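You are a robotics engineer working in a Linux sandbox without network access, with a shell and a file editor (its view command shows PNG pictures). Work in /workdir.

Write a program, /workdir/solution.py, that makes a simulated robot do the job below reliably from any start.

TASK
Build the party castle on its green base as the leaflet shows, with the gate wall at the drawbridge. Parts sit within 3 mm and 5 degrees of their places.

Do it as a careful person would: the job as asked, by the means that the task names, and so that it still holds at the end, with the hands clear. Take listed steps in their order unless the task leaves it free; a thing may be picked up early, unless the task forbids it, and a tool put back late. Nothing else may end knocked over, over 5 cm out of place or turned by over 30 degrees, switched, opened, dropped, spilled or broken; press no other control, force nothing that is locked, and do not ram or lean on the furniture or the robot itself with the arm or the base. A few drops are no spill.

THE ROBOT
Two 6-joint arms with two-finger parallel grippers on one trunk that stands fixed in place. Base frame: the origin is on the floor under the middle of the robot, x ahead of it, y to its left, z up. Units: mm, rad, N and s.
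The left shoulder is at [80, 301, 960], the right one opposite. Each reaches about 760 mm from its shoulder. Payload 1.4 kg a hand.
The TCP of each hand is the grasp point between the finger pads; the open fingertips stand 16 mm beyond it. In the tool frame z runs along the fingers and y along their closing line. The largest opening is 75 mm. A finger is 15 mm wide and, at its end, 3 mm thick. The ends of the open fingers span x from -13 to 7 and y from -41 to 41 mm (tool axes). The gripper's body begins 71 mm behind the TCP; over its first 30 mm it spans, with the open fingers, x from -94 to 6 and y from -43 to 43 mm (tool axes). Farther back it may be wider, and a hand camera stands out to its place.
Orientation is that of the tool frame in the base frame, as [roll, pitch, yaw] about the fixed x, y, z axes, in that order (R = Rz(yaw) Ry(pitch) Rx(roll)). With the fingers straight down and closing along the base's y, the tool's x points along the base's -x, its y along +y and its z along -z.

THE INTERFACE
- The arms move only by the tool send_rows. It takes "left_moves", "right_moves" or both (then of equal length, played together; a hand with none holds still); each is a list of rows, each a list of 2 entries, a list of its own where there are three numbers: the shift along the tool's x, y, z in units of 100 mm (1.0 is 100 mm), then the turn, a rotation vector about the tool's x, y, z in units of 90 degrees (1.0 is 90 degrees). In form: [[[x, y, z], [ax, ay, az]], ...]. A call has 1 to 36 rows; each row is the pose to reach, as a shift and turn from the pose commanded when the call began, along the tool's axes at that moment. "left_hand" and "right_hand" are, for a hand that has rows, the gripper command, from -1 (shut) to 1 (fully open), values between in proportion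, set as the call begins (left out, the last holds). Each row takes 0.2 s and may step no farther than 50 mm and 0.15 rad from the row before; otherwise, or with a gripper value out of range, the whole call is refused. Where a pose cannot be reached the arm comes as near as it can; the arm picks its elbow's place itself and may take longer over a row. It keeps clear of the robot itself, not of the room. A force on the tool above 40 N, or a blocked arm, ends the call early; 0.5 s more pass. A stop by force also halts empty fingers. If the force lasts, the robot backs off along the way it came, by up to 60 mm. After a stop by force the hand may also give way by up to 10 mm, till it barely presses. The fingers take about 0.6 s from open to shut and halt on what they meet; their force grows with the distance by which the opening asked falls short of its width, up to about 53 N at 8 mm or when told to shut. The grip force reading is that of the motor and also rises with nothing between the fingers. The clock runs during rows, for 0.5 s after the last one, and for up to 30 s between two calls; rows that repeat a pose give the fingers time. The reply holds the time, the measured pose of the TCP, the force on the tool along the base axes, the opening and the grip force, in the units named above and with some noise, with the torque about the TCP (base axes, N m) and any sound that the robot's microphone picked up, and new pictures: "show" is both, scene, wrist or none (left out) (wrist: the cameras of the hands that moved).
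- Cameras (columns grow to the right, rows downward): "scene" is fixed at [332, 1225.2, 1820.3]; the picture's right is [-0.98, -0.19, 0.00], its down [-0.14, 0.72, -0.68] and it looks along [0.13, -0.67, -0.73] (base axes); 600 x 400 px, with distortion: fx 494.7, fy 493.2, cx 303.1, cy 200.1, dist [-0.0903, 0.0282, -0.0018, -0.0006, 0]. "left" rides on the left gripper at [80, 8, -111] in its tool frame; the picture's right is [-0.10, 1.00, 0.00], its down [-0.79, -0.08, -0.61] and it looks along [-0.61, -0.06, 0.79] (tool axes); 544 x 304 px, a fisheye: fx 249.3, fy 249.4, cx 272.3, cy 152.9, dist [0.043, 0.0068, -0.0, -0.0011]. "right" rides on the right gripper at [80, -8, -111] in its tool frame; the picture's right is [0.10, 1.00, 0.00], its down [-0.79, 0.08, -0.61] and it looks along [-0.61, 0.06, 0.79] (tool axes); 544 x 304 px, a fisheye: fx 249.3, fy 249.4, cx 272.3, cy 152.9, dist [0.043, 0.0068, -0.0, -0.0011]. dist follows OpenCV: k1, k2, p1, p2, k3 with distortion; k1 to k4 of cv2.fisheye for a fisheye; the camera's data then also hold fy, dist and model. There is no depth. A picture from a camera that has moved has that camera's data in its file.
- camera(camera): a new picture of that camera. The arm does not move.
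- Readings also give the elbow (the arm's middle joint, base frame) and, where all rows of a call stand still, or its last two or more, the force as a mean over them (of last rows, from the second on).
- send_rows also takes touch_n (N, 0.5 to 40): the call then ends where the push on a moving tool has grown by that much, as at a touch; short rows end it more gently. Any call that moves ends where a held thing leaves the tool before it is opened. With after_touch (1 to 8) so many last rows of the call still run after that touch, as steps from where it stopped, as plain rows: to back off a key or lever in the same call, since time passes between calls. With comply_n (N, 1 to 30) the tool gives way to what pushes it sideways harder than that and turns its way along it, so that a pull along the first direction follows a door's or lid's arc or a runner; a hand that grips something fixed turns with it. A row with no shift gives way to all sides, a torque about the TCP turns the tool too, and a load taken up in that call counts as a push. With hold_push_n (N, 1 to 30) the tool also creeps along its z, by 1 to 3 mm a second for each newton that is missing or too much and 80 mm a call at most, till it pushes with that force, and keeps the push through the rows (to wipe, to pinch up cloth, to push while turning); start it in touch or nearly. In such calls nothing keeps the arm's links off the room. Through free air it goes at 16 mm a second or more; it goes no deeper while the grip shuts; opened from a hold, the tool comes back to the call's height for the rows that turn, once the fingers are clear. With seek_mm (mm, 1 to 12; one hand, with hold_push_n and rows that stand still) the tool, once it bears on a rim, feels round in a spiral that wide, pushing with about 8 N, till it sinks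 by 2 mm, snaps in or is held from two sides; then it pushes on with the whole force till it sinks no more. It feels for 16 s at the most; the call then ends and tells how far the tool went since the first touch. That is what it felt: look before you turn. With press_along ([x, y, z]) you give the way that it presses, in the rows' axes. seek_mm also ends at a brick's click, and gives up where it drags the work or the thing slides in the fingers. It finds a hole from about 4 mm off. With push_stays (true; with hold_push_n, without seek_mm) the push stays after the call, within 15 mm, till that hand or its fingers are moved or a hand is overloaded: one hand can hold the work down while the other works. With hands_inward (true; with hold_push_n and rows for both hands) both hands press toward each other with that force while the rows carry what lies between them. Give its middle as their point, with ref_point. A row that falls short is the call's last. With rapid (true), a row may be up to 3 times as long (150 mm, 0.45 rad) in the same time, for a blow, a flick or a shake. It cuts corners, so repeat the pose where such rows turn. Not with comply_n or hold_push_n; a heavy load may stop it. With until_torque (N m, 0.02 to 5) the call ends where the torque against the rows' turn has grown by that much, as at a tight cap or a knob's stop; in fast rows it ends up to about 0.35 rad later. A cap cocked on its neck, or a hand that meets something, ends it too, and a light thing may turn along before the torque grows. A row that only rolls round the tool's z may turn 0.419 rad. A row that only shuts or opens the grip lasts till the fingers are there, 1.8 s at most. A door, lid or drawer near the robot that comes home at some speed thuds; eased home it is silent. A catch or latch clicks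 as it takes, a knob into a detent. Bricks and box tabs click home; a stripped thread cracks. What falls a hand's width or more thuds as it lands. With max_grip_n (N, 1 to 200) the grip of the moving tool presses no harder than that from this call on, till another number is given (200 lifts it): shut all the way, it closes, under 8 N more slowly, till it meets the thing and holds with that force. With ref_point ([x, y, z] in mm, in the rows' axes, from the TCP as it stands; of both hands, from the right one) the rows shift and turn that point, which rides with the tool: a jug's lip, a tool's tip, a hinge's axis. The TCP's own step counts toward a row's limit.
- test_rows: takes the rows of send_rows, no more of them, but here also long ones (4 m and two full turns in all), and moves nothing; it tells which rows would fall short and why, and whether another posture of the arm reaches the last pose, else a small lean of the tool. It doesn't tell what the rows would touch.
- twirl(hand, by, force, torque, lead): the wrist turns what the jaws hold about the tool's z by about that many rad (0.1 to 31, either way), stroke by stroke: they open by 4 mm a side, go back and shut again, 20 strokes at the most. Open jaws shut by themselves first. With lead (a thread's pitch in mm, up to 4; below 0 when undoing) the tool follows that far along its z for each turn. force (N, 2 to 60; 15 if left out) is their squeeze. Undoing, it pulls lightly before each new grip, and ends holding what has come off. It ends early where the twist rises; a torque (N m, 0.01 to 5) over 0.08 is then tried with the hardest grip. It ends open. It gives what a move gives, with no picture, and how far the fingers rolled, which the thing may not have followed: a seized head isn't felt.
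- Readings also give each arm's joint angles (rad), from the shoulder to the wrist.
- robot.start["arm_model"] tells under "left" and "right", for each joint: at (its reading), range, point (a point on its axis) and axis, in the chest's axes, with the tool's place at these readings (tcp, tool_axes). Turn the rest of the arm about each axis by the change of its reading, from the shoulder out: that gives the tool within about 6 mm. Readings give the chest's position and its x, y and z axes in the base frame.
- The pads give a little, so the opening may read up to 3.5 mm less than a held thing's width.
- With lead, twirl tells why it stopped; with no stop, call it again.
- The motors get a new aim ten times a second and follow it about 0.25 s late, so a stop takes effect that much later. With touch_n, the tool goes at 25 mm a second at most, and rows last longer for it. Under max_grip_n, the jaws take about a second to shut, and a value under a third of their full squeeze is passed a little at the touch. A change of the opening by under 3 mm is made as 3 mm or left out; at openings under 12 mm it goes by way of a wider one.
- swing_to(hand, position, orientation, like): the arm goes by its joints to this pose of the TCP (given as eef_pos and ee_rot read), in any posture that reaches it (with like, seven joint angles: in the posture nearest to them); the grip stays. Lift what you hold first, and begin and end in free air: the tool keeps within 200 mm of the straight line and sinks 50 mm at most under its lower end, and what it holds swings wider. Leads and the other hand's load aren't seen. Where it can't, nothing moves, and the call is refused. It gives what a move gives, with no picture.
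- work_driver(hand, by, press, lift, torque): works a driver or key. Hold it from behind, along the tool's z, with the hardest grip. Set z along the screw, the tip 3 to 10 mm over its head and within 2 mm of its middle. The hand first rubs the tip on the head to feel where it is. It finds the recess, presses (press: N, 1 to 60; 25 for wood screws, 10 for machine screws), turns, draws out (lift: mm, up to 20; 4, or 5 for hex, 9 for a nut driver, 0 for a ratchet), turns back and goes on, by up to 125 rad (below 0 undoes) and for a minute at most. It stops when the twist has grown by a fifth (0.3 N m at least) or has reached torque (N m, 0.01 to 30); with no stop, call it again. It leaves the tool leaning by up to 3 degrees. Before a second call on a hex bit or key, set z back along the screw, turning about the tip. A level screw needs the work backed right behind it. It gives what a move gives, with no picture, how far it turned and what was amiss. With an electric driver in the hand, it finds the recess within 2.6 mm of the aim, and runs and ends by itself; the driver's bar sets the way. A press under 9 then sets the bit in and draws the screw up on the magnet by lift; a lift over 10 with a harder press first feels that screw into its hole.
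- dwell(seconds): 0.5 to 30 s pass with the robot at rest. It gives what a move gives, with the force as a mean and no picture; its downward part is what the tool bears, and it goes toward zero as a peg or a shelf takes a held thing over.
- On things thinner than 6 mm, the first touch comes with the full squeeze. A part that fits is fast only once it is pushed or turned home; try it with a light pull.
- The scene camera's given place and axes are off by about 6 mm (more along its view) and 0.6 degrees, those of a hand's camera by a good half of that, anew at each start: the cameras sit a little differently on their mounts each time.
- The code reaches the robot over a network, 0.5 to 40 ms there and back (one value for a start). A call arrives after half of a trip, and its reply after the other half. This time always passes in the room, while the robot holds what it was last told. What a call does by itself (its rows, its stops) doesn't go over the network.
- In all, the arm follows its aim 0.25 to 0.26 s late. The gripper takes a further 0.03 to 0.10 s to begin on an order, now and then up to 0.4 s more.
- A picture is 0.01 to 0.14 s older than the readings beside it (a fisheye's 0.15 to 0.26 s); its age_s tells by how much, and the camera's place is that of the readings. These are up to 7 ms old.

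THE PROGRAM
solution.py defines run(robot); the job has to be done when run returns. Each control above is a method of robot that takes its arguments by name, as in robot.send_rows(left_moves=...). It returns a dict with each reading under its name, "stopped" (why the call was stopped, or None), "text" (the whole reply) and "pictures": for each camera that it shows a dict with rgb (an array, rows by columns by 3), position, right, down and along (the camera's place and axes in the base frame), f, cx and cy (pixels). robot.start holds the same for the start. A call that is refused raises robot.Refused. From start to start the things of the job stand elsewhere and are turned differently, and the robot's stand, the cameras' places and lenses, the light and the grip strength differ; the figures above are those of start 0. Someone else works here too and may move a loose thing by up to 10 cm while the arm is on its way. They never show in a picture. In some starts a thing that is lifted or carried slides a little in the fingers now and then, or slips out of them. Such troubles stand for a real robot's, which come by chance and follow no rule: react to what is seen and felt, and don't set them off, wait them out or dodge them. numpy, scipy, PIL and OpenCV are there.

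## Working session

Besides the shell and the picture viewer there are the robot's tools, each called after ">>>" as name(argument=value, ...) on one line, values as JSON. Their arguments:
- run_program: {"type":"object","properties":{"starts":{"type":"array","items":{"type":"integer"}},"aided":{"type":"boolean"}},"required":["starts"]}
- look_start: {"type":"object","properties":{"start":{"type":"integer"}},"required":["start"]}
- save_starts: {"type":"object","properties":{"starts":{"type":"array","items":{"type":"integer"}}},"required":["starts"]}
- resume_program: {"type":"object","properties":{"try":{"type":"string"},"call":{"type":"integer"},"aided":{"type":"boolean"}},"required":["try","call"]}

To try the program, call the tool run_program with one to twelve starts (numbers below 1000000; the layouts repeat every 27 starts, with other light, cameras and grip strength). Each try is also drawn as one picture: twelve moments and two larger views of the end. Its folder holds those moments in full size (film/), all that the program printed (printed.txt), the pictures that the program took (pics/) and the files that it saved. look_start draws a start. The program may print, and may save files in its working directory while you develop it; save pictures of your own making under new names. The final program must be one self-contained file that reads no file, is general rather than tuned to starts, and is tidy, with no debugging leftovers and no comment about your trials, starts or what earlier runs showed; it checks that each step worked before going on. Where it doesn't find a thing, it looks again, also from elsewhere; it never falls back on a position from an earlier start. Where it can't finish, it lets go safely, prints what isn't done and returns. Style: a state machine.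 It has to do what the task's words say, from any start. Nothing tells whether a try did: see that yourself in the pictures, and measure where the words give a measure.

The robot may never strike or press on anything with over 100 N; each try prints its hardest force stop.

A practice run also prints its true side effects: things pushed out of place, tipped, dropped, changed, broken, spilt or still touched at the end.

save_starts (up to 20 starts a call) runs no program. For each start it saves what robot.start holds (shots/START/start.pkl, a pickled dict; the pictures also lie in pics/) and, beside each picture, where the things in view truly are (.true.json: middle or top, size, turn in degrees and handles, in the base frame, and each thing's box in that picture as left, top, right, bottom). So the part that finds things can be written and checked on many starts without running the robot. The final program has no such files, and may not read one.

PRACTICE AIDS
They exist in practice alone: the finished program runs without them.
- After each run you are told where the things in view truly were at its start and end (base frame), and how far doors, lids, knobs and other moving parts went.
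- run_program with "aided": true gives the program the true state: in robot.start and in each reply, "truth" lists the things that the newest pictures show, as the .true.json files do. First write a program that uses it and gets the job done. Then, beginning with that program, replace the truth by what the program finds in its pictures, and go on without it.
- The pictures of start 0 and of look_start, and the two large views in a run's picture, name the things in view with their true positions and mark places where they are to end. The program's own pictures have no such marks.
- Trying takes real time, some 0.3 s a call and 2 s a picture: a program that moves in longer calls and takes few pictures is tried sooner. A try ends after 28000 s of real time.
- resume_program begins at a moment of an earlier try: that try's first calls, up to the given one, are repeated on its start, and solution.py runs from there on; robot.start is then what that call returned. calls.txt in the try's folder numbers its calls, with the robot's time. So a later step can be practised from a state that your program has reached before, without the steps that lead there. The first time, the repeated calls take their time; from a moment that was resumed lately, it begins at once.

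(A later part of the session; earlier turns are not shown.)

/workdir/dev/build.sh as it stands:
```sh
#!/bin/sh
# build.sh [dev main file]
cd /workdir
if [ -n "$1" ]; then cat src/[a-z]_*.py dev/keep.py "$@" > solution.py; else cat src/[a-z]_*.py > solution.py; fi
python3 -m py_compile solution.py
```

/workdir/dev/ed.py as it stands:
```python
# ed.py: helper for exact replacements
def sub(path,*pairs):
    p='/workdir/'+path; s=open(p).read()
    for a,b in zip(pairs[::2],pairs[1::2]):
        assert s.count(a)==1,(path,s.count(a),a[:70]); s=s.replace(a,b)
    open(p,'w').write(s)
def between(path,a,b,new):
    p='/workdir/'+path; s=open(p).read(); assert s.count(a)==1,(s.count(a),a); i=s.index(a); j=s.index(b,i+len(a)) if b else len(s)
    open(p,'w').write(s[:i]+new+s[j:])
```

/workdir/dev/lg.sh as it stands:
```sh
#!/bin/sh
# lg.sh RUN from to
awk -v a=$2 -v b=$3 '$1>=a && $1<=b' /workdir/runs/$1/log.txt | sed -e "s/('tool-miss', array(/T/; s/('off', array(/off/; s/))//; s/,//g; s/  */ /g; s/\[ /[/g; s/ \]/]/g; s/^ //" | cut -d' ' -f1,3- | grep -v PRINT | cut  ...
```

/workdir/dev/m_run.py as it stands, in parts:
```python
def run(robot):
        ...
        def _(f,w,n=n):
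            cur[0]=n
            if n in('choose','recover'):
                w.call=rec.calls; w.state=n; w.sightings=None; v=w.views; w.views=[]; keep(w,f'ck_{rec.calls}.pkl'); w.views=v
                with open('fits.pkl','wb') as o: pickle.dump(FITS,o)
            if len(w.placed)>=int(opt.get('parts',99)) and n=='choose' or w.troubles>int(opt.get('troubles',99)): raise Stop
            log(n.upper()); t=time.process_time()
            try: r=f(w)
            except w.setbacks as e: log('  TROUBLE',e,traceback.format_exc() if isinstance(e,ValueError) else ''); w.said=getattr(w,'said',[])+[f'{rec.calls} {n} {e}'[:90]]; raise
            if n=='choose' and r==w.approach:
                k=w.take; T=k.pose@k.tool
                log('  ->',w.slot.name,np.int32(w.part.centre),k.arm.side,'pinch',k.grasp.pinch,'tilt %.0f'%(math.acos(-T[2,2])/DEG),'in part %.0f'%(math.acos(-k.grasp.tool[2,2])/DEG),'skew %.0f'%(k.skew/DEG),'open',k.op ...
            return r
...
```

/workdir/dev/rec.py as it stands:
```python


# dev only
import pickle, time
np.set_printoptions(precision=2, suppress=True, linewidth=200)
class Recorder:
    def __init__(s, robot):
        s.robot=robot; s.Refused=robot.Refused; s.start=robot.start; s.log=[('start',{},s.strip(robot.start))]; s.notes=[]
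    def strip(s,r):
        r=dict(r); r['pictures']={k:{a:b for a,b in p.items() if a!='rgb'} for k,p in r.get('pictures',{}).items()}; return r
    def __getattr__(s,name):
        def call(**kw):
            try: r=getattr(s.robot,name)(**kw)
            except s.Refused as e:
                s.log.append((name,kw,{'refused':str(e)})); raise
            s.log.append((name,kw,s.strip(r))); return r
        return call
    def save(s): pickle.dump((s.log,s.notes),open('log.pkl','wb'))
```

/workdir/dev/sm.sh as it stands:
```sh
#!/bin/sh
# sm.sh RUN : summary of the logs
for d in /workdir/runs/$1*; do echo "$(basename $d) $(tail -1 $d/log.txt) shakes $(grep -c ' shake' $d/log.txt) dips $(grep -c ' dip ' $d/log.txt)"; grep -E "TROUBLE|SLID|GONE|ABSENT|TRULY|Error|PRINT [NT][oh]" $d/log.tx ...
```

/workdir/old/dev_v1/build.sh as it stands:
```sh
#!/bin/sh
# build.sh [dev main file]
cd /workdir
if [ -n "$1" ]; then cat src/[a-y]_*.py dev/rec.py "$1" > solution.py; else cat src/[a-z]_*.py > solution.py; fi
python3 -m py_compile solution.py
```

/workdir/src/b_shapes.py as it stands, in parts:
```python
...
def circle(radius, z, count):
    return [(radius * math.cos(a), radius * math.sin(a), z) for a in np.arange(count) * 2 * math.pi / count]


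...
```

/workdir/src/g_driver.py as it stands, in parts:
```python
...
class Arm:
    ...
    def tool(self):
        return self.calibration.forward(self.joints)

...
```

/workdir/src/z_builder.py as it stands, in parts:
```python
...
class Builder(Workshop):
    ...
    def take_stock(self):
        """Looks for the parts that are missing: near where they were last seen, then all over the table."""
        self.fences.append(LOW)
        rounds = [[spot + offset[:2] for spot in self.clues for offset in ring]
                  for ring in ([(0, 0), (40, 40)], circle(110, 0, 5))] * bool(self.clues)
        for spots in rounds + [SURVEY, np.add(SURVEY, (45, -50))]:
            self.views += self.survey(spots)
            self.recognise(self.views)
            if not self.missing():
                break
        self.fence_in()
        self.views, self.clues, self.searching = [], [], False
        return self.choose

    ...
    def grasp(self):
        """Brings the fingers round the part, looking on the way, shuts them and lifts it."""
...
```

```bash
cd /workdir && dev/lg.sh 077_start1008 0 2000 220 | head -150
```

```text
852 APPROACH
857 GRASP
857 confirm flag True [1.1 -2.4 0.2 -0.2 0.7 1.3] 97:110 T[40.4 -76.3 144.9 1.1 -17. -5.7] true [12 4 0] L3 Y0
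859 confirm flag True [-1.2 0.9 0.9 -0.8 0.1 0.8] 100:110/79:87 T[-3.8 -7.8 52.1 0.6 -0.2 -0.5] true [14 3 -1] L3 Y-0
861 confirm flag True [0.7 -0.2 -0.5 0.5 0. -0.5] 100:110/79:87/69:75 T[-0.6 -3.1 21.6 -0.4 -0.2 0.2] true [13 4 -1] L3 Y0
863 confirm flag True [0.6 0.3 0.5 0.1 -0.1 0.1] 99:109/79:88/62:70/61:65 T[0.2 0. 1.6 0.2 -0.2 -0.1] true [12 3 -1] L3 Y0
864 grip 0 -> 4.0 F [-0.4 -1.4 1.4]
866 grip 0 -> 4.0 F [-8.7 -5.9 -3.2] sag -6.7
868 grip 23.0 -> 23.1 F [-0.3 -0.7 2.2]
871 CHOOSE
871 TAKE_STOCK
876 found flag[437 -235 769]L24 [('leaflet' [735 434]) ('rack' [457 -254]) ('stand' [471 356])] missing {}
876 CHOOSE
876 -> back left flag [437 -235 769] right pinch [2. 0. 50.] tilt 21 in part 30 skew 56 open 71.0 rest None cpu 3
876 APPROACH
878 GONE [('flag' [437 -235 769] 'true [6 9 -29] L90 Y-3')]
878 CHOOSE
878 TAKE_STOCK
883 found flag[428 -230 741]L90 [('leaflet' [735 434]) ('rack' [457 -254]) ('stand' [471 356])] missing {}
883 CHOOSE
883 CHOOSE
883 TAKE_STOCK
897 found flag[546 193 732]L90 flag[439 -236 770]L23 [('leaflet' [735 434]) ('rack' [457 -254]) ('stand' [471 356])] missing {}
897 CHOOSE
897 -> back left flag [439 -236 770] right pinch [2. 0. 50.] tilt 20 in part 15 skew 56 open 71.0 rest None cpu 3
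897 APPROACH
899 TRULY MOVED castle flag [557. 198. 732.]
900 GRASP
900 confirm flag True [-4.7 2.9 0. -9.3 14. -4.8] 93:124 T[81.2 6.5 127.5 15.2 -36.4 9.6] true [1 2 -32] L90 Y13
900 TROUBLE no free way for the right arm 
900 RECOVER
900 CHOOSE
900 -> back left flag [441 -228 772] left pinch [2. 0. 50.] tilt 50 in part 82 skew 48 open 71.0 rest None cpu 3
900 APPROACH
905 GRASP
905 confirm flag None [0. 0. 0. 0. 0. 0.] 5:103 T[-114.1 59.5 136.8 22.5 9.7 -29.5] true [1 2 -32] L90 Y13
907 confirm flag False [0. 0. 0. 0. 0. 0.] 13:96/2:138 T[-25. 11.2 46.2 0.9 0.8 -0.9] true [1 2 -32] L90 Y13
908 CHOOSE
908 TAKE_STOCK
915 found [('leaflet' [735 434]) ('rack' [457 -254]) ('stand' [471 356])] missing {'flag': 1}
926 found flag[430 -230 741]L90 [('leaflet' [735 434]) ('rack' [457 -254]) ('stand' [471 356])] missing {}
926 CHOOSE
926 CHOOSE
926 TAKE_STOCK
940 found flag[429 -230 741]L90 flag[548 193 736]L88 [('leaflet' [735 434]) ('rack' [457 -254]) ('stand' [471 356])] missing {}
940 CHOOSE
940 CHOOSE
940 TAKE_STOCK
954 found flag[547 192 732]L90 flag[458 -259 741]L90 [('leaflet' [735 434]) ('rack' [457 -254]) ('stand' [471 356])] missing {}
954 CHOOSE
954 -> back left flag [458 -259 741] right pinch [16. 0.75 25.5] tilt 0 in part 90 skew 0 open 75.0 rest (array([461 -334 741] dtype=int32) 90) cpu 5
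954 APPROACH
957 GRASP
957 confirm flag True [-0.7 1.2 -0.7 0.9 -3.4 0.1] 62:113 T[21. 14.8 158.6 -14. -9.5 18.8] true [-14 33 2] L90 Y0
959 confirm flag False [0. 0. 0. 0. 0. 0.] 28:116/17:99 T[-4. -3.1 53.4 0. -0.1 -0.1] true [-14 33 2] L90 Y0
960 CHOOSE
960 TAKE_STOCK
967 found flag[457 -260 741]L90 [('leaflet' [735 434]) ('rack' [457 -254]) ('stand' [471 356])] missing {}
967 CHOOSE
967 CHOOSE
967 TAKE_STOCK
981 found flag[547 192 732]L90 flag[457 -260 741]L90 [('leaflet' [735 434]) ('rack' [457 -254]) ('stand' [471 356])] missing {}
981 CHOOSE
981 RECOVER
981 CHOOSE
981 CHOOSE
981 TAKE_STOCK
995 found flag[430 -231 741]L90 flag[549 192 736]L90 [('leaflet' [735 434]) ('rack' [457 -254]) ('stand' [471 356])] missing {}
995 CHOOSE
995 -> back left flag [430 -231 741] right pinch [16. -0.75 25.5] tilt 0 in part 90 skew 0 open 75.0 rest (array([406 -201 741] dtype=int32) 90) cpu 3
995 APPROACH
998 GRASP
998 confirm flag True [1.5 0.6 -0.5 3.3 -0.9 0.7] 102:102 T[-31.6 55.6 195. 13.2 -0.1 1.6] true [11 5 2] L90 Y-0
1000 confirm flag True [0.1 -0.4 -0.1 -0.4 -1. -0.1] 102:103/98:98 T[-1.6 -0.4 56.9 0.3 0.9 0.2] true [11 5 1] L90 Y-0
1002 confirm flag True [0.8 0.3 -1.1 0.1 -0.1 0.1] 99:99/94:97/95:95 T[-3.3 -0.6 21.9 -0.3 0.2 -0.] true [10 5 3] L90 Y-0
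1004 confirm flag True [-0.1 -1.2 0.3 -1.1 0.2 -0.5] 101:101/95:96/93:95/90:91 T[-2.2 -0.8 5.7 1. 0.5 0.4] true [10 6 2] L90 Y0
1010 trim F [-2.4 0.2 11.1]
1011 grip 0 -> 27.3 F [1.2 0.3 10.5]
1012 grip 0 -> 27.3 F [1.3 -0.4 11.3]
1012 TROUBLE the fingers stop at 27.3 mm on the flag 
1012 RECOVER
1014 CHOOSE
1014 CHOOSE
1014 TAKE_STOCK
1028 found flag[547 191 732]L90 flag[446 -246 741]L90 [('leaflet' [735 434]) ('rack' [457 -254]) ('stand' [471 356])] missing {}
1028 CHOOSE
1028 RECOVER
1028 CHOOSE
1028 CHOOSE
1028 TAKE_STOCK
1042 found flag[446 -246 741]L90 flag[546 192 732]L90 [('leaflet' [735 434]) ('rack' [457 -254]) ('stand' [471 356])] missing {}
1042 CHOOSE
1042 -> back left flag [446 -246 741] right pinch [16. -0.75 25.5] tilt 0 in part 90 skew 0 open 75.0 rest (array([405 -211 741] dtype=int32) 90) cpu 3
1042 APPROACH
1045 GRASP
1045 confirm flag True [0.7 -1.1 -0.1 -1.1 0.3 0.] 104:104 T[29.3 -46.3 183.7 -9.5 -14.4 -3.5] true [12 5 -1] L90 Y1
1047 confirm flag True [1. 1.3 -0.9 -1.1 0.4 -0.] 104:106/103:104 T[-1.1 -0.6 55.4 1.1 -0.7 -0.] true [11 4 0] L90 Y1
1049 confirm flag True [-1.2 -0.3 -1. -1.2 -0.1 -0.5] 104:104/101:102/94:96 T[-1.8 -1.8 18.8 1.2 0.8 0.4] true [13 4 0] L90 Y2
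1051 confirm flag True [-0.2 0. 0.8 4.6 -2. 0.5] 80:81/71:72/61:62/59:61 T[-0.3 0.9 4. -4.4 2.3 -0.4] true [13 4 1] L90 Y1
1057 trim F [7.5 1. -2.3]
1058 TROUBLE stopped in row 2 (right hand): the held thing left the tool; the commanded pose is now the measured one 
1058 RECOVER
1060 CHOOSE
1060 CHOOSE
1060 TAKE_STOCK
1075 found flag[434 -218 741]L90 flag[546 192 732]L90 [('leaflet' [735 434]) ('rack' [457 -254]) ('stand' [471 356])] missing {}
1075 CHOOSE
1075 -> back left flag [434 -218 741] right pinch [0. 0. 31.] tilt 22 in part 68 skew 0 open 23.0 rest None cpu 3
1075 APPROACH
1078 GRASP
1078 confirm flag True [-0.5 0. -0.8 -0.6 -0.3 -0.2] 97:98 T[59.9 1.7 200. 26. -8.8 -21.1] true [14 4 0] L90 Y1
1080 confirm flag True [0.9 -0.3 -0.5 1.1 -0.8 0.3] 119:123/92:95 T[9. -4. 57.9 -1.1 0.6 -0.1] true [13 5 1] L90 Y0
1082 confirm flag True [0.2 -0.3 -0.2 -0.1 -0.1 0.] 119:123/94:96/89:90 T[3.3 -3.2 21. -0.1 0. 0.] true [13 5 1] L90 Y0
1084 confirm flag True [-0.1 0.1 -0.6 -0.4 -0.5 0.] 119:123/94:96/90:91/88:89 T[0.7 0. 4.4 0.3 0.3 -0.1] true [13 5 1] L90 Y0
1090 trim F [-8.7 0.5 4.]
1091 grip 0 -> 3.7 F [-10.9 -0.7 5.]
1093 grip 0 -> 4.0 F [3.9 0.9 -2.9] sag 1.2
1093 CHOOSE
1093 CARRY
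1094 POST_OBSERVER
1097 LINE_UP
1099 castle base 0:0/125:147 [1.3 0.4 0.3] part 37:39/111:125 cam 2.2 2.1 true [13 4 0] L3 Y2
1100 shake_to F [-0.7 -0.6 1.4]
1102 castle base 0:0/123:147 [0.5 0.3 -0.] part 36:37/123:129 cam 3.2 1.7 true [12 3 0] L1 Y2
1102 miss [0.73 0.8 0.09 0.02 0.4] h 10.4 hold [-0.8 -0.2 2.6 -2.4 3.5 -2.]
1103 shake [5 6]
1105 castle base 0:0/128:147 [0.3 0.4 0.1] part 37:38/117:126 cam 3.6 1.9 true [12 3 0] L1 Y1
1105 miss [-0.55 1.35 0.52 2.08 0.33] h 11.3 hold [-0.9 -0.1 2.7 -3. 2.9 -1.7]
1106 shake [4 5]
1108 castle base 0:0/124:148 [0. 0.2 0.] part 38:39/117:126 cam 3.6 1.9 true [11 3 -1] L1 Y1
1108 miss [-0.67 0.14 -0.37 1.67 -0.11] h 9.5 hold [-0.5 -0.2 2.2 -2.7 3.5 -1.9]
1109 shake [6]
1111 castle base 0:0/124:148 [0.2 -0.2 0.] part 38:39/121:130 cam 2.8 1.5 true [11 3 -1] L1 Y2
1111 miss [-0.14 0.08 -0.42 1.24 0.02] h 9.4 hold [-0.4 -0.2 2.1 -2.7 3.7 -2.]
1112 dip F [-5.5 0.2 1.1]
1114 castle base 0:0/121:147 [-0. -0.3 -0.1] part 28:29/108:115 cam 1.6 1.4 off [-0.3 -0.3 15.2 -1.6 1.3 -59.6] true [11 3 0] L3 Y2
1114 PUSH_HOME
1117 castle base 0:0/121:146 [0.1 0.1 0.] part 14:15/66:73 cam 1.6 1.5 off [-0.7 0.4 1.2 -0. 0.4 -60.4] true [12 3 0] L1 Y2
1118 grip 23.0 -> 22.9 F [0.8 -1.3 1.8]
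1119 CHECK_PLACE
1121 castle base 0:0/123:148 [-0. -0.4 -0.1] part 89:90/80:86 cam 2.1 2.2 off [-0.6 -0.4 1.2 -3.9 2.3 -52.8] true [11 2 0] L4 Y0
1121 END placed 15 troubles 6 cpu 74
```

```bash
cd /workdir && grep -A12 "^ 981 .*TROUBLE" runs/077_start1008/log.txt | cut -c1-220; python3 - <<'E'
exec(open('dev/ed.py').read())
sub('src/z_builder.py','''        rounds = [[spot + offset[:2] for spot in self.clues for offset in ring]
                  for ring in ([(0, 0), (40, 40)], circle(110, 0, 5))] * bool(self.clues)''','''        rounds = [[spot + offset[:2] for spot in self.clues for offset in ring]
                  for ring in (circle(55, 0, 3), circle(110, 0, 5))] * bool(self.clues)''')
sub('dev/m_run.py',"math.acos(-T[2,2])","math.acos(min(1,-T[2,2]))")
sub('dev/m_run.py',"math.acos(-k.grasp.tool[2,2])","math.acos(np.clip(-k.grasp.tool[2,2],-1,1))")
E
grep -n "acos\|arccos\|arcsin\|sqrt" src/*.py | cut -c1-190
```

```text
src/a_geometry.py:29:    size, cosine = math.sqrt(sine @ sine), 0.5 * (matrix[0, 0] + matrix[1, 1] + matrix[2, 2] - 1)
src/a_geometry.py:74:    return np.sqrt((np.asarray(vectors) ** 2).sum(-1))
src/a_geometry.py:94:    return math.acos(min(1.0, max(-1.0, pose[2, 2])))
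src/d_arm.py:65:    bend = np.where(abs(cosine) < 1.01, np.arccos(np.clip(cosine, -1, 1)), np.nan)
src/d_arm.py:69:                     sign * np.arcsin(np.clip(-local[..., 1, 2], -1, 1)) + math.pi / 2,
src/d_arm.py:125:    return Body(frame(start, rotation(unit(cross(Z, way) + 1e-9 * X) * math.acos(way[2]))), limb_shape(round(norm(end - start)), radius))
src/f_space.py:99:    steps = np.maximum(norm(np.diff(tools[:, :3, 3], axis=0)), 330 * np.arccos(np.clip(cosines, -1, 1)))
src/j_planning.py:316:    twist = unit(cross(normal, Y)) * math.acos(min(1.0, normal[1]))
src/y_workshop.py:197:            0.25 * stride(postures, arm.joints) + 400 * np.arccos(unit(eyes - spot)[:, 2]))))
```

```bash
cd /workdir && awk '$1==981' runs/077_start1008/log.txt | cut -c1-220; cat runs/077_start1008/printed.txt | head; grep -n "PRINT" runs/077_start1008/log.txt | cut -c1-200
```

```text
 981   1622    found flag[547 192 732]L90 flag[ 457 -260  741]L90 [('leaflet', [735, 434]), ('rack', [457, -254]), ('stand', [471, 356])] missing {}
 981   1622 CHOOSE
 981   1622 PRINT choose: math domain error
 981   1622 RECOVER
 981   1622 CHOOSE
 981   1622 CHOOSE
 981   1622 TAKE_STOCK
15 placed
31: 900   1459 PRINT grasp: no free way for the right arm
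65: 981   1622 PRINT choose: math domain error
83:1012   1682 PRINT grasp: the fingers stop at 27.3 mm on the flag
90:1028   1715 PRINT choose: math domain error
106:1058   1771 PRINT grasp: stopped in row 2 (right hand): the held thing left the tool; the commanded pose is now the measured one
```

```bash
cd /workdir && echo "parts=99 troubles=12 views=1" > dev/options.txt; dev/build.sh dev/m_run.py; cp -r src old/src_078; df -h /workdir | tail -1
```

```text
/dev/vda        252G   21G   61G  26% /
```

>>> run_program(starts=[1012,1013,1014,1015,1016,1017,1018,1019,1020,1021,1022,1023], aided=true)

```text
start 1012: the program ran to its end; ended at 1292 s after 808 calls; force stops 0; side effects: none; picture: runs/078_start1012/film.png
truly, at the start (base frame, mm): castle base middle [372.0, 20.0, 739.0], turned -169.0 degrees; castle tower middle [493.0, 575.0, 785.0], turned -7.0 degrees; castle wall middle [408.0, -252.0, 770.0], turned -88.0 degrees; tower roof middle [576.0, 344.0, 757.0], turned 178.0 degrees; castle flag middle [288.0, 208.0, 769.0], turned -89.0 degrees; castle tower middle [454.0, 300.0, 794.0], turned -156.0 degrees; castle wall middle [284.0, -256.0, 770.0], turned -88.0 degrees; tower roof middle [221.0, -247.0, 763.0], turned -24.0 degrees; castle flag middle [350.0, 209.0, 769.0], turned -89.0 degrees; castle tower middle [516.0, 427.0, 794.0], turned -148.0 degrees; castle wall middle [470.0, -249.0, 770.0], turned -88.0 degrees; tower roof middle [430.0, -419.0, 766.0], turned -175.0 degrees; castle flag middle [412.0, 210.0, 769.0], turned -89.0 degrees; castle tower middle [368.0, 574.0, 785.0], turned -5.0 degrees; gate wall middle [346.0, -254.0, 778.0], turned -88.0 degrees; tower roof middle [251.0, 316.0, 766.0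], turned 113.0 degrees
truly, at the end (base frame, mm): castle base middle [372.0, 19.0, 739.0], turned -169.0 degrees; castle tower middle [291.0, 71.0, 795.0], turned -79.0 degrees; castle wall middle [442.0, 28.0, 779.0], turned -79.0 degrees; tower roof middle [454.0, -41.0, 867.0], turned 101.0 degrees; castle flag middle [438.0, -44.0, 904.0], turned -170.0 degrees; castle tower middle [429.0, 96.0, 795.0], turned 101.0 degrees; castle wall middle [304.0, 2.0, 779.0], turned -79.0 degrees; tower roof middle [317.0, -66.0, 867.0], turned -134.0 degrees; castle flag middle [274.0, 68.0, 904.0], turned -169.0 degrees; castle tower middle [455.0, -41.0, 795.0], turned 101.0 degrees; castle wall middle [385.0, -54.0, 779.0], turned -169.0 degrees; tower roof middle [428.0, 96.0, 867.0], turned -82.0 degrees; castle flag middle [412.0, 93.0, 904.0], turned -169.0 degrees; castle tower middle [317.0, -67.0, 795.0], turned -79.0 degrees; gate wall middle [359.0, 83.0, 787.0], turned -169.0 degrees; tower roof middle [290.0, 71.0, 867.0], turned 125.0 degrees
16 placed

start 1013: the program ran to its end; ended at 1510 s after 959 calls; force stops 0; side effects: none; picture: runs/078_start1013/film.png
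truly, at the start (base frame, mm): castle base middle [497.0, 42.0, 739.0], turned -146.0 degrees; castle tower middle [462.0, 568.0, 785.0], turned -72.0 degrees; castle wall middle [511.0, -205.0, 770.0], turned -90.0 degrees; tower roof middle [354.0, 489.0, 766.0], turned -127.0 degrees; castle flag middle [387.0, 263.0, 769.0], turned -90.0 degrees; castle tower middle [448.0, 440.0, 794.0], turned 78.0 degrees; castle wall middle [387.0, -205.0, 770.0], turned -90.0 degrees; tower roof middle [373.0, -317.0, 766.0], turned 98.0 degrees; castle flag middle [449.0, 263.0, 769.0], turned -90.0 degrees; castle tower middle [586.0, 521.0, 785.0], turned 100.0 degrees; castle wall middle [573.0, -205.0, 770.0], turned -90.0 degrees; tower roof middle [359.0, -410.0, 763.0], turned 109.0 degrees; castle flag middle [511.0, 263.0, 769.0], turned -90.0 degrees; castle tower middle [697.0, 339.0, 752.0], turned -84.0 degrees; gate wall middle [449.0, -205.0, 778.0], turned -90.0 degrees; tower roof middle [371.0, 342.0, 766.0], turned 8.0 degrees
truly, at the end (base frame, mm): castle base middle [497.0, 42.0, 739.0], turned -146.0 degrees; castle tower middle [403.0, 57.0, 795.0], turned -146.0 degrees; castle wall middle [442.0, -1.0, 779.0], turned -56.0 degrees; tower roof middle [403.0, 58.0, 867.0], turned -129.0 degrees; castle flag middle [582.0, 9.0, 904.0], turned -146.0 degrees; castle tower middle [519.0, 135.0, 795.0], turned 34.0 degrees; castle wall middle [558.0, 78.0, 779.0], turned -56.0 degrees; tower roof middle [519.0, 136.0, 867.0], turned 176.0 degrees; castle flag middle [466.0, -69.0, 904.0], turned -146.0 degrees; castle tower middle [597.0, 19.0, 795.0], turned 34.0 degrees; castle wall middle [538.0, -20.0, 779.0], turned -146.0 degrees; tower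 roof middle [481.0, -60.0, 867.0], turned -110.0 degrees; castle flag middle [389.0, 48.0, 904.0], turned -144.0 degrees; castle tower middle [481.0, -59.0, 795.0], turned -146.0 degrees; gate wall middle [462.0, 97.0, 787.0], turned -146.0 degrees; tower roof middle [596.0, 19.0, 867.0], turned 28.0 degrees
16 placed

start 1014: the program ran to its end; ended at 1408 s after 861 calls; force stops 0; side effects: none; picture: runs/078_start1014/film.png
truly, at the start (base frame, mm): castle base middle [400.0, 0.0, 739.0], turned -90.0 degrees; castle tower middle [409.0, 409.0, 794.0], turned -130.0 degrees; castle wall middle [419.0, -247.0, 770.0], turned -93.0 degrees; tower roof middle [266.0, 403.0, 766.0], turned 88.0 degrees; castle flag middle [288.0, 196.0, 769.0], turned -87.0 degrees; castle tower middle [380.0, 304.0, 794.0], turned -91.0 degrees; castle wall middle [295.0, -241.0, 770.0], turned -93.0 degrees; tower roof middle [249.0, -352.0, 766.0], turned 11.0 degrees; castle flag middle [350.0, 200.0, 769.0], turned -87.0 degrees; castle tower middle [488.0, 520.0, 752.0], turned 101.0 degrees; castle wall middle [481.0, -250.0, 770.0], turned -93.0 degrees; tower roof middle [289.0, -464.0, 757.0], turned 1.0 degrees; castle flag middle [412.0, 203.0, 769.0], turned -87.0 degrees; castle tower middle [488.0, 297.0, 794.0], turned -28.0 degrees; gate wall middle [357.0, -244.0, 778.0], turned -93.0 degrees; tower roof middle [254.0, 317.0, 766.0], turned -87.0 degrees
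truly, at the end (base frame, mm): castle base middle [400.0, 0.0, 739.0], turned -90.0 degrees; castle tower middle [475.0, 71.0, 795.0], turned 90.0 degrees; castle wall middle [404.0, -70.0, 779.0], turned 180.0 degrees; tower roof middle [334.0, -69.0, 867.0], turned 56.0 degrees; castle flag middle [334.0, -86.0, 904.0], turned -90.0 degrees; castle tower middle [335.0, 70.0, 795.0], turned 90.0 degrees; castle wall middle [405.0, 71.0, 779.0], turned -180.0 degrees; tower roof middle [335.0, 71.0, 867.0], turned -119.0 degrees; castle flag middle [474.0, -86.0, 904.0], turned -91.0 degrees; castle tower middle [475.0, -69.0, 795.0], turned -90.0 degrees; castle wall middle [475.0, 1.0, 779.0], turned -90.0 degrees; tower roof middle [474.0, -69.0, 867.0], turned 123.0 degrees; castle flag middle [475.0, 55.0, 904.0], turned -89.0 degrees; castle tower middle [335.0, -69.0, 795.0], turned -90.0 degrees; gate wall middle [334.0, 1.0, 787.0], turned -90.0 degrees; tower roof middle [475.0, 72.0, 867.0], turned -85.0 degrees
16 placed

start 1015: the program ran to its end; ended at 1319 s after 796 calls; force stops 0; side effects: none; picture: runs/078_start1015/film.png
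truly, at the start (base frame, mm): castle base middle [361.0, -2.0, 739.0], turned 74.0 degrees; castle tower middle [381.0, 535.0, 785.0], turned 135.0 degrees; castle wall middle [420.0, -267.0, 770.0], turned -92.0 degrees; tower roof middle [573.0, 378.0, 757.0], turned -111.0 degrees; castle flag middle [287.0, 213.0, 769.0], turned -90.0 degrees; castle tower middle [434.0, 323.0, 794.0], turned 70.0 degrees; castle wall middle [296.0, -262.0, 770.0], turned -92.0 degrees; tower roof middle [323.0, -398.0, 766.0], turned -92.0 degrees; castle flag middle [349.0, 213.0, 769.0], turned -90.0 degrees; castle tower middle [505.0, 526.0, 785.0], turned -180.0 degrees; castle wall middle [482.0, -270.0, 770.0], turned -92.0 degrees; tower roof middle [454.0, -440.0, 766.0], turned -97.0 degrees; castle flag middle [411.0, 213.0, 769.0], turned -90.0 degrees; castle tower middle [386.0, 402.0, 794.0], turned -95.0 degrees; gate wall middle [358.0, -264.0, 778.0], turned -92.0 degrees; tower roof middle [245.0, 383.0, 766.0], turned -78.0 degrees
truly, at the end (base frame, mm): castle base middle [361.0, -2.0, 739.0], turned 74.0 degrees; castle tower middle [308.0, 87.0, 795.0], turned 74.0 degrees; castle wall middle [335.0, -68.0, 779.0], turned 164.0 degrees; tower roof middle [269.0, -47.0, 867.0], turned 150.0 degrees; castle flag middle [446.0, 65.0, 904.0], turned 74.0 degrees; castle tower middle [442.0, 48.0, 795.0], turned -16.0 degrees; castle wall middle [374.0, 67.0, 779.0], turned 164.0 degrees; tower roof middle [405.0, -87.0, 867.0], turned -80.0 degrees; castle flag middle [312.0, 103.0, 904.0], turned 73.0 degrees; castle tower middle [269.0, -48.0, 795.0], turned -16.0 degrees; castle wall middle [288.0, 20.0, 779.0], turned -106.0 degrees; tower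 roof middle [307.0, 87.0, 867.0], turned -93.0 degrees; castle flag middle [410.0, -71.0, 904.0], turned 72.0 degrees; castle tower middle [404.0, -87.0, 795.0], turned 74.0 degrees; gate wall middle [423.0, -20.0, 787.0], turned -106.0 degrees; tower roof middle [442.0, 48.0, 867.0], turned -82.0 degrees
16 placed

start 1016: the program ran to its end; ended at 1354 s after 856 calls; force stops 0; side effects: none; picture: runs/078_start1016/film.png
truly, at the start (base frame, mm): castle base middle [502.0, 129.0, 739.0], turned -92.0 degrees; castle tower middle [585.0, 666.0, 752.0], turned -9.0 degrees; castle wall middle [558.0, -118.0, 770.0], turned -73.0 degrees; tower roof middle [421.0, 568.0, 766.0], turned 63.0 degrees; castle flag middle [432.0, 346.0, 769.0], turned -91.0 degrees; castle tower middle [600.0, 454.0, 794.0], turned -50.0 degrees; castle wall middle [439.0, -153.0, 770.0], turned -73.0 degrees; tower roof middle [416.0, -238.0, 766.0], turned -165.0 degrees; castle flag middle [494.0, 345.0, 769.0], turned -91.0 degrees; castle tower middle [726.0, 571.0, 785.0], turned -1.0 degrees; castle wall middle [617.0, -100.0, 770.0], turned -73.0 degrees; tower roof middle [607.0, -283.0, 766.0], turned 8.0 degrees; castle flag middle [556.0, 344.0, 769.0], turned -91.0 degrees; castle tower middle [658.0, 631.0, 785.0], turned 75.0 degrees; gate wall middle [498.0, -135.0, 778.0], turned -73.0 degrees; tower roof middle [389.0, 452.0, 766.0], turned 94.0 degrees
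truly, at the end (base frame, mm): castle base middle [502.0, 129.0, 739.0], turned -92.0 degrees; castle tower middle [579.0, 196.0, 795.0], turned -92.0 degrees; castle wall middle [576.0, 124.0, 779.0], turned -92.0 degrees; tower roof middle [579.0, 196.0, 867.0], turned -12.0 degrees; castle flag middle [432.0, 345.0, 769.0], turned -91.0 degrees; castle tower middle [439.0, 201.0, 795.0], turned 178.0 degrees; castle wall middle [509.0, 198.0, 779.0], turned -2.0 degrees; tower roof middle [439.0, 201.0, 867.0], turned 138.0 degrees; castle flag middle [494.0, 345.0, 769.0], turned -91.0 degrees; castle tower middle [434.0, 61.0, 795.0], turned -2.0 degrees; castle wall middle [504.0, 58.0, 779.0], turned 177.0 degrees; tower roof middle [481.0, 148.0, 766.0], turned 117.0 degrees; castle flag middle [556.0, 344.0, 769.0], turned -91.0 degrees; castle tower middle [574.0, 55.0, 795.0], turned 88.0 degrees; gate wall middle [437.0, 131.0, 787.0], turned -92.0 degrees; tower roof middle [434.0, 61.0, 867.0], turned 30.0 degrees
11 placed

start 1017: the program ran to its end; ended at 1469 s after 909 calls; force stops 0; side effects: none; picture: runs/078_start1017/film.png
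truly, at the start (base frame, mm): castle base middle [481.0, 93.0, 739.0], turned -2.0 degrees; castle tower middle [742.0, 303.0, 785.0], turned -3.0 degrees; castle wall middle [569.0, -184.0, 770.0], turned -88.0 degrees; tower roof middle [639.0, 356.0, 766.0], turned -109.0 degrees; castle flag middle [426.0, 271.0, 769.0], turned -92.0 degrees; castle tower middle [527.0, 371.0, 794.0], turned -96.0 degrees; castle wall middle [445.0, -189.0, 770.0], turned -88.0 degrees; tower roof middle [374.0, -102.0, 762.0], turned 91.0 degrees; castle flag middle [488.0, 270.0, 769.0], turned -92.0 degrees; castle tower middle [651.0, 583.0, 752.0], turned 169.0 degrees; castle wall middle [631.0, -181.0, 770.0], turned -88.0 degrees; tower roof middle [520.0, -432.0, 757.0], turned -31.0 degrees; castle flag middle [550.0, 268.0, 769.0], turned -92.0 degrees; castle tower middle [724.0, 443.0, 785.0], turned -72.0 degrees; gate wall middle [507.0, -186.0, 778.0], turned -88.0 degrees; tower roof middle [475.0, 448.0, 766.0], turned 132.0 degrees
truly, at the end (base frame, mm): castle base middle [481.0, 93.0, 739.0], turned -2.0 degrees; castle tower middle [547.0, 25.0, 795.0], turned -3.0 degrees; castle wall middle [551.0, 94.0, 779.0], turned -93.0 degrees; tower roof middle [547.0, 25.0, 867.0], turned -93.0 degrees; castle flag middle [424.0, 30.0, 904.0], turned -4.0 degrees; castle tower middle [554.0, 165.0, 795.0], turned 178.0 degrees; castle wall middle [483.0, 167.0, 779.0], turned -2.0 degrees; tower roof middle [553.0, 164.0, 867.0], turned 103.0 degrees; castle flag middle [564.0, 25.0, 904.0], turned -1.0 degrees; castle tower middle [414.0, 170.0, 795.0], turned 87.0 degrees; castle wall middle [411.0, 101.0, 779.0], turned -92.0 degrees; tower roof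 middle [407.0, 31.0, 867.0], turned -109.0 degrees; castle flag middle [430.0, 169.0, 904.0], turned -1.0 degrees; castle tower middle [408.0, 31.0, 795.0], turned -92.0 degrees; gate wall middle [477.0, 28.0, 787.0], turned 177.0 degrees; tower roof middle [413.0, 171.0, 867.0], turned 157.0 degrees
16 placed

start 1018: the program ran to its end; ended at 1535 s after 905 calls; force stops 0; side effects: none; picture: runs/078_start1018/film.png
truly, at the start (base frame, mm): castle base middle [452.0, 17.0, 739.0], turned 82.0 degrees; castle tower middle [484.0, 552.0, 785.0], turned -136.0 degrees; castle wall middle [501.0, -212.0, 770.0], turned -87.0 degrees; tower roof middle [646.0, 542.0, 757.0], turned 89.0 degrees; castle flag middle [387.0, 263.0, 769.0], turned -90.0 degrees; castle tower middle [462.0, 357.0, 794.0], turned -149.0 degrees; castle wall middle [377.0, -218.0, 770.0], turned -87.0 degrees; tower roof middle [336.0, -328.0, 766.0], turned 29.0 degrees; castle flag middle [449.0, 263.0, 769.0], turned -90.0 degrees; castle tower middle [397.0, 562.0, 785.0], turned 140.0 degrees; castle wall middle [563.0, -209.0, 770.0], turned -87.0 degrees; tower roof middle [524.0, -414.0, 763.0], turned 131.0 degrees; castle flag middle [511.0, 263.0, 769.0], turned -90.0 degrees; castle tower middle [612.0, 372.0, 794.0], turned 78.0 degrees; gate wall middle [439.0, -215.0, 778.0], turned -87.0 degrees; tower roof middle [325.0, 202.0, 757.0], turned 102.0 degrees
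truly, at the end (base frame, mm): castle base middle [452.0, 17.0, 739.0], turned 82.0 degrees; castle tower middle [367.0, -41.0, 795.0], turned 82.0 degrees; castle wall middle [435.0, -52.0, 779.0], turned 172.0 degrees; tower roof middle [525.0, 77.0, 867.0], turned 5.0 degrees; castle flag middle [509.0, -45.0, 904.0], turned 80.0 degrees; castle tower middle [387.0, 97.0, 795.0], turned 82.0 degrees; castle wall middle [377.0, 27.0, 779.0], turned -98.0 degrees; tower roof middle [387.0, 98.0, 867.0], turned 173.0 degrees; castle flag middle [389.0, 115.0, 904.0], turned 84.0 degrees; castle tower middle [526.0, 77.0, 795.0], turned 172.0 degrees; castle wall middle [456.0, 88.0, 779.0], turned 172.0 degrees; tower roof middle [506.0, -62.0, 867.0], turned -175.0 degrees; castle flag middle [528.0, 94.0, 904.0], turned 82.0 degrees; castle tower middle [506.0, -62.0, 795.0], turned 81.0 degrees; gate wall middle [516.0, 8.0, 787.0], turned -98.0 degrees; tower roof middle [367.0, -40.0, 867.0], turned 31.0 degrees
16 placed

start 1019: the program ran to its end; ended at 1416 s after 866 calls; force stops 0; side effects: none; picture: runs/078_start1019/film.png
truly, at the start (base frame, mm): castle base middle [400.0, 50.0, 739.0], turned -90.0 degrees; castle tower middle [579.0, 561.0, 752.0], turned 141.0 degrees; castle wall middle [411.0, -205.0, 770.0], turned -90.0 degrees; tower roof middle [422.0, 539.0, 757.0], turned 171.0 degrees; castle flag middle [287.0, 263.0, 769.0], turned -90.0 degrees; castle tower middle [356.0, 357.0, 794.0], turned -108.0 degrees; castle wall middle [287.0, -205.0, 770.0], turned -90.0 degrees; tower roof middle [262.0, -318.0, 766.0], turned 6.0 degrees; castle flag middle [349.0, 263.0, 769.0], turned -90.0 degrees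; castle tower middle [194.0, 559.0, 752.0], turned -136.0 degrees; castle wall middle [473.0, -205.0, 770.0], turned -90.0 degrees; tower roof middle [429.0, -417.0, 762.0], turned -152.0 degrees; castle flag middle [411.0, 263.0, 769.0], turned -90.0 degrees; castle tower middle [505.0, 432.0, 794.0], turned -118.0 degrees; gate wall middle [349.0, -205.0, 778.0], turned -90.0 degrees; tower roof middle [219.0, 225.0, 762.0], turned -22.0 degrees
truly, at the end (base frame, mm): castle base middle [400.0, 50.0, 739.0], turned -90.0 degrees; castle tower middle [475.0, 120.0, 795.0], turned -1.0 degrees; castle wall middle [404.0, -20.0, 779.0], turned 180.0 degrees; tower roof middle [334.0, -19.0, 867.0], turned 50.0 degrees; castle flag middle [334.0, -36.0, 904.0], turned -89.0 degrees; castle tower middle [475.0, -20.0, 795.0], turned -89.0 degrees; castle wall middle [404.0, 120.0, 779.0], turned 0.0 degrees; tower roof middle [335.0, 120.0, 867.0], turned -11.0 degrees; castle flag middle [334.0, 103.0, 904.0], turned -90.0 degrees; castle tower middle [335.0, -20.0, 795.0], turned 0.0 degrees; castle wall middle [474.0, 50.0, 779.0], turned -90.0 degrees; tower roof middle [476.0, -19.0, 867.0], turned -66.0 degrees; castle flag middle [476.0, -36.0, 904.0], turned -88.0 degrees; castle tower middle [335.0, 120.0, 795.0], turned 90.0 degrees; gate wall middle [335.0, 50.0, 787.0], turned -90.0 degrees; tower roof middle [475.0, 120.0, 867.0], turned 37.0 degrees
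16 placed

start 1020: the program ran to its end; ended at 1686 s after 1017 calls; force stops 0; side effects: none; picture: runs/078_start1020/film.png
truly, at the start (base frame, mm): castle base middle [450.0, 100.0, 739.0], turned -90.0 degrees; castle tower middle [404.0, 633.0, 752.0], turned 0.0 degrees; castle wall middle [461.0, -155.0, 770.0], turned -90.0 degrees; tower roof middle [297.0, 604.0, 757.0], turned -94.0 degrees; castle flag middle [337.0, 313.0, 769.0], turned -90.0 degrees; castle tower middle [353.0, 443.0, 794.0], turned 10.0 degrees; castle wall middle [337.0, -155.0, 770.0], turned -90.0 degrees; tower roof middle [342.0, -266.0, 766.0], turned 118.0 degrees; castle flag middle [399.0, 313.0, 769.0], turned -90.0 degrees; castle tower middle [565.0, 451.0, 794.0], turned 64.0 degrees; castle wall middle [523.0, -155.0, 770.0], turned -90.0 degrees; tower roof middle [595.0, -356.0, 761.0], turned 0.0 degrees; castle flag middle [461.0, 313.0, 769.0], turned -90.0 degrees; castle tower middle [592.0, 609.0, 785.0], turned -57.0 degrees; gate wall middle [399.0, -155.0, 778.0], turned -90.0 degrees; tower roof middle [289.0, 218.0, 757.0], turned 106.0 degrees
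truly, at the end (base frame, mm): castle base middle [450.0, 100.0, 739.0], turned -90.0 degrees; castle tower middle [385.0, 30.0, 795.0], turned -90.0 degrees; castle wall middle [525.0, 101.0, 779.0], turned -90.0 degrees; tower roof middle [385.0, 30.0, 867.0], turned 177.0 degrees; castle flag middle [384.0, 154.0, 904.0], turned -90.0 degrees; castle tower middle [385.0, 170.0, 795.0], turned -90.0 degrees; castle wall middle [454.0, 170.0, 779.0], turned 0.0 degrees; tower roof middle [524.0, 30.0, 867.0], turned 44.0 degrees; castle flag middle [384.0, 13.0, 904.0], turned -92.0 degrees; castle tower middle [525.0, 30.0, 795.0], turned 0.0 degrees; castle wall middle [455.0, 29.0, 779.0], turned 180.0 degrees; tower roof middle [384.0, 170.0, 867.0], turned 109.0 degrees; castle flag middle [525.0, 153.0, 904.0], turned -88.0 degrees; castle tower middle [525.0, 170.0, 795.0], turned -180.0 degrees; gate wall middle [385.0, 100.0, 787.0], turned -89.0 degrees; tower roof middle [524.0, 170.0, 867.0], turned -49.0 degrees
16 placed

start 1021: the program ran to its end; ended at 1519 s after 925 calls; force stops 0; side effects: none; picture: runs/078_start1021/film.png
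truly, at the start (base frame, mm): castle base middle [500.0, 100.0, 739.0], turned -90.0 degrees; castle tower middle [533.0, 607.0, 785.0], turned 137.0 degrees; castle wall middle [507.0, -141.0, 770.0], turned -87.0 degrees; tower roof middle [439.0, 630.0, 757.0], turned -82.0 degrees; castle flag middle [387.0, 313.0, 769.0], turned -90.0 degrees; castle tower middle [485.0, 415.0, 794.0], turned -94.0 degrees; castle wall middle [383.0, -148.0, 770.0], turned -87.0 degrees; tower roof middle [360.0, -281.0, 766.0], turned 177.0 degrees; castle flag middle [449.0, 313.0, 769.0], turned -90.0 degrees; castle tower middle [667.0, 524.0, 785.0], turned 79.0 degrees; castle wall middle [569.0, -137.0, 770.0], turned -87.0 degrees; tower roof middle [612.0, -374.0, 757.0], turned 166.0 degrees; castle flag middle [511.0, 313.0, 769.0], turned -90.0 degrees; castle tower middle [662.0, 428.0, 785.0], turned 139.0 degrees; gate wall middle [445.0, -144.0, 778.0], turned -87.0 degrees; tower roof middle [337.0, 222.0, 757.0], turned 69.0 degrees
truly, at the end (base frame, mm): castle base middle [500.0, 100.0, 739.0], turned -90.0 degrees; castle tower middle [575.0, 30.0, 795.0], turned 90.0 degrees; castle wall middle [575.0, 99.0, 779.0], turned -90.0 degrees; tower roof middle [574.0, 170.0, 867.0], turned -166.0 degrees; castle flag middle [435.0, 153.0, 904.0], turned -89.0 degrees; castle tower middle [575.0, 170.0, 795.0], turned -90.0 degrees; castle wall middle [504.0, 170.0, 779.0], turned 0.0 degrees; tower roof middle [575.0, 31.0, 867.0], turned -154.0 degrees; castle flag middle [434.0, 13.0, 904.0], turned -89.0 degrees; castle tower middle [435.0, 30.0, 795.0], turned 0.0 degrees; castle wall middle [505.0, 30.0, 779.0], turned -180.0 degrees; tower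 roof middle [434.0, 170.0, 867.0], turned -66.0 degrees; castle flag middle [573.0, 153.0, 904.0], turned -91.0 degrees; castle tower middle [435.0, 170.0, 795.0], turned 0.0 degrees; gate wall middle [435.0, 100.0, 787.0], turned -90.0 degrees; tower roof middle [434.0, 30.0, 867.0], turned 112.0 degrees
16 placed

start 1022: the program ran to its end; ended at 1331 s after 814 calls; force stops 0; side effects: none; picture: runs/078_start1022/film.png
truly, at the start (base frame, mm): castle base middle [427.0, 34.0, 739.0], turned -67.0 degrees; castle tower middle [414.0, 454.0, 794.0], turned -34.0 degrees; castle wall middle [461.0, -205.0, 770.0], turned -90.0 degrees; tower roof middle [482.0, 598.0, 757.0], turned 142.0 degrees; castle flag middle [337.0, 263.0, 769.0], turned -90.0 degrees; castle tower middle [471.0, 342.0, 794.0], turned -30.0 degrees; castle wall middle [337.0, -205.0, 770.0], turned -90.0 degrees; tower roof middle [347.0, -325.0, 766.0], turned -52.0 degrees; castle flag middle [399.0, 263.0, 769.0], turned -90.0 degrees; castle tower middle [566.0, 384.0, 794.0], turned 52.0 degrees; castle wall middle [523.0, -205.0, 770.0], turned -90.0 degrees; tower roof middle [632.0, -382.0, 757.0], turned 60.0 degrees; castle flag middle [461.0, 263.0, 769.0], turned -90.0 degrees; castle tower middle [370.0, 590.0, 785.0], turned -4.0 degrees; gate wall middle [399.0, -205.0, 778.0], turned -90.0 degrees; tower roof middle [348.0, 335.0, 766.0], turned -118.0 degrees
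truly, at the end (base frame, mm): castle base middle [427.0, 34.0, 739.0], turned -67.0 degrees; castle tower middle [395.0, -56.0, 795.0], turned -157.0 degrees; castle wall middle [403.0, 100.0, 779.0], turned -157.0 degrees; tower roof middle [468.0, 128.0, 867.0], turned 75.0 degrees; castle flag middle [401.0, -72.0, 904.0], turned -67.0 degrees; castle tower middle [339.0, 73.0, 795.0], turned -157.0 degrees; castle wall middle [495.0, 64.0, 779.0], turned -67.0 degrees; tower roof middle [339.0, 73.0, 867.0], turned 61.0 degrees; castle flag middle [475.0, 113.0, 904.0], turned -65.0 degrees; castle tower middle [468.0, 128.0, 795.0], turned -67.0 degrees; castle wall middle [459.0, -29.0, 779.0], turned -157.0 degrees; tower roof middle [523.0, 0.0, 867.0], turned 122.0 degrees; castle flag middle [346.0, 57.0, 904.0], turned -66.0 degrees; castle tower middle [523.0, -1.0, 795.0], turned -67.0 degrees; gate wall middle [367.0, 9.0, 787.0], turned -67.0 degrees; tower roof middle [395.0, -56.0, 867.0], turned 121.0 degrees
16 placed

start 1023: the program ran to its end; ended at 1493 s after 930 calls; force stops 0; side effects: none; picture: runs/078_start1023/film.png
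truly, at the start (base frame, mm): castle base middle [419.0, 110.0, 739.0], turned -10.0 degrees; castle tower middle [442.0, 526.0, 794.0], turned 47.0 degrees; castle wall middle [461.0, -155.0, 770.0], turned -90.0 degrees; tower roof middle [394.0, 615.0, 757.0], turned -38.0 degrees; castle flag middle [337.0, 313.0, 769.0], turned -90.0 degrees; castle tower middle [430.0, 387.0, 794.0], turned -139.0 degrees; castle wall middle [337.0, -155.0, 770.0], turned -90.0 degrees; tower roof middle [370.0, -290.0, 766.0], turned -90.0 degrees; castle flag middle [399.0, 313.0, 769.0], turned -90.0 degrees; castle tower middle [527.0, 538.0, 794.0], turned 43.0 degrees; castle wall middle [523.0, -155.0, 770.0], turned -90.0 degrees; tower roof middle [451.0, -378.0, 757.0], turned -34.0 degrees; castle flag middle [461.0, 313.0, 769.0], turned -90.0 degrees; castle tower middle [657.0, 355.0, 785.0], turned 173.0 degrees; gate wall middle [399.0, -155.0, 778.0], turned -90.0 degrees; tower roof middle [272.0, 441.0, 763.0], turned -144.0 degrees
truly, at the end (base frame, mm): castle base middle [419.0, 110.0, 739.0], turned -10.0 degrees; castle tower middle [500.0, 172.0, 795.0], turned -10.0 degrees; castle wall middle [488.0, 103.0, 779.0], turned -100.0 degrees; tower roof middle [476.0, 34.0, 867.0], turned -52.0 degrees; castle flag middle [355.0, 54.0, 904.0], turned -12.0 degrees; castle tower middle [338.0, 58.0, 795.0], turned 170.0 degrees; castle wall middle [430.0, 183.0, 779.0], turned -9.0 degrees; tower roof middle [500.0, 172.0, 867.0], turned -86.0 degrees; castle flag middle [516.0, 170.0, 904.0], turned -8.0 degrees; castle tower middle [477.0, 33.0, 795.0], turned -10.0 degrees; castle wall middle [350.0, 126.0, 779.0], turned -99.0 degrees;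 tower roof middle [338.0, 58.0, 867.0], turned -105.0 degrees; castle flag middle [493.0, 31.0, 904.0], turned -8.0 degrees; castle tower middle [362.0, 195.0, 795.0], turned 80.0 degrees; gate wall middle [406.0, 46.0, 787.0], turned 170.0 degrees; tower roof middle [362.0, 196.0, 867.0], turned -100.0 degrees
16 placed
```

```bash
cd /workdir && cp old/solution_067.py solution.py; dev/sm.sh 078 170 8
```

```text
078_start1012  808   1292 END placed 16 troubles 0 cpu 174 shakes 50 dips 17
078_start1013  959   1510 END placed 16 troubles 1 cpu 177 shakes 63 dips 18
 218 391 SLID [-1.6 1.7 -5.4 0.6 0.6 -0.2] 227:227/222:233 43.7 true [ 1 -2 -1] L2 Y0
 279 479 SLID [ 4.9 -0.1 -2.1 0. -2.9 0.3] 196:212 43.7 true [ 2 -3 1] L2 Y-1
 395 646 SLID [ 7.9 5.8 -11.3 6. -8.9 0.2] 35:38/121:129 5.5 true [ 2 -1 -1] L11 Y-0
 395 646 TROUBLE the back wall doesn't go in 
078_start1014  861   1408 END placed 16 troubles 2 cpu 177 shakes 59 dips 16
 117 242 TROUBLE the fingers stop at 45.8 mm on the tower 
 141 283 SLID [ 0.1 -8.6 -1. -6.4 0.1 0.9] 107:194/165:200 43.7 true [ 4 -2 -13] L5 Y-1
 144 287 SLID [-0. 1.1 -5.1 0.3 0.2 0.6] 120:192/151:175 43.7 true [ 5 -2 -7] L0 Y-1
 208 383 TROUBLE the back right tower doesn't go in 
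 809 1289 SLID [-0. -5.6 -1.4 2. 0.3 -0.9] 54:54/95:103 3.9 true [ 5 -1 0] L3 Y1
078_start1015  796   1319 END placed 16 troubles 0 cpu 175 shakes 44 dips 16
078_start1016  856   1354 END placed 11 troubles 2 cpu 121 shakes 66 dips 16
 102 227 TRULY MOVED castle flag [618. 343. 769.]
 119 248 SLID [ 5.6 -1.2 -15.3 -0.8 0.4 0.6] 122:155 43.7 true [ 7 -8 -2] L2 Y-3
 125 260 SLID [ 1.3 0.5 -8.3 0.5 -1.5 -1.4] 158:163/166:167 43.7 true [ -2 -10 1] L2 Y-0
 214 370 TROUBLE the back right tower doesn't go in 
 582 911 TRULY MOVED tower roof [ 407. -241. 764.]
 664 1028 TROUBLE the purple roof has slipped out 
 673 1048 TRULY MOVED tower roof [481. 148. 766.]
 856 1354 PRINT Not done: back right roof, front left flag, front right flag, back right flag, back left flag
078_start1017  909   1468 END placed 16 troubles 0 cpu 158 shakes 44 dips 16
 416 678 TRULY MOVED castle wall [551. 94. 779.]
078_start1018  905   1535 END placed 16 troubles 0 cpu 168 shakes 41 dips 16
 388 661 TRULY MOVED tower roof [ 325. -329. 764.]
078_start1019  866   1416 END placed 16 troubles 0 cpu 178 shakes 39 dips 16
 272 491 TRULY MOVED castle tower [535. 591. 752.]
078_start1020 1017   1686 END placed 16 troubles 1 cpu 172 shakes 56 dips 17
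 275 473 SLID [-3.4 -1.7 6.9 -0. 0.5 0.1] 192:193 43.7 true [-6 1 3] L90 Y1
 513 828 SLID [-0. -2.9 -4.6 -1.5 -0.3 -0.1] 59:59/49:58 51.3 true [-7 1 0] L2
 590 935 TROUBLE stopped in row 6 (left hand): the held thing left the tool; the commanded pose is now the measured one 
078_start1021  925   1519 END placed 16 troubles 0 cpu 151 shakes 43 dips 16
 421 686 TRULY MOVED castle wall [575. 99. 779.]
078_start1022  814   1331 END placed 16 troubles 0 cpu 161 shakes 46 dips 17
078_start1023  930   1493 END placed 16 troubles 1 cpu 160 shakes 61 dips 16
 494 780 TROUBLE stopped in row 6 (right hand): the held thing left the tool; the commanded pose is now the measured one 
```

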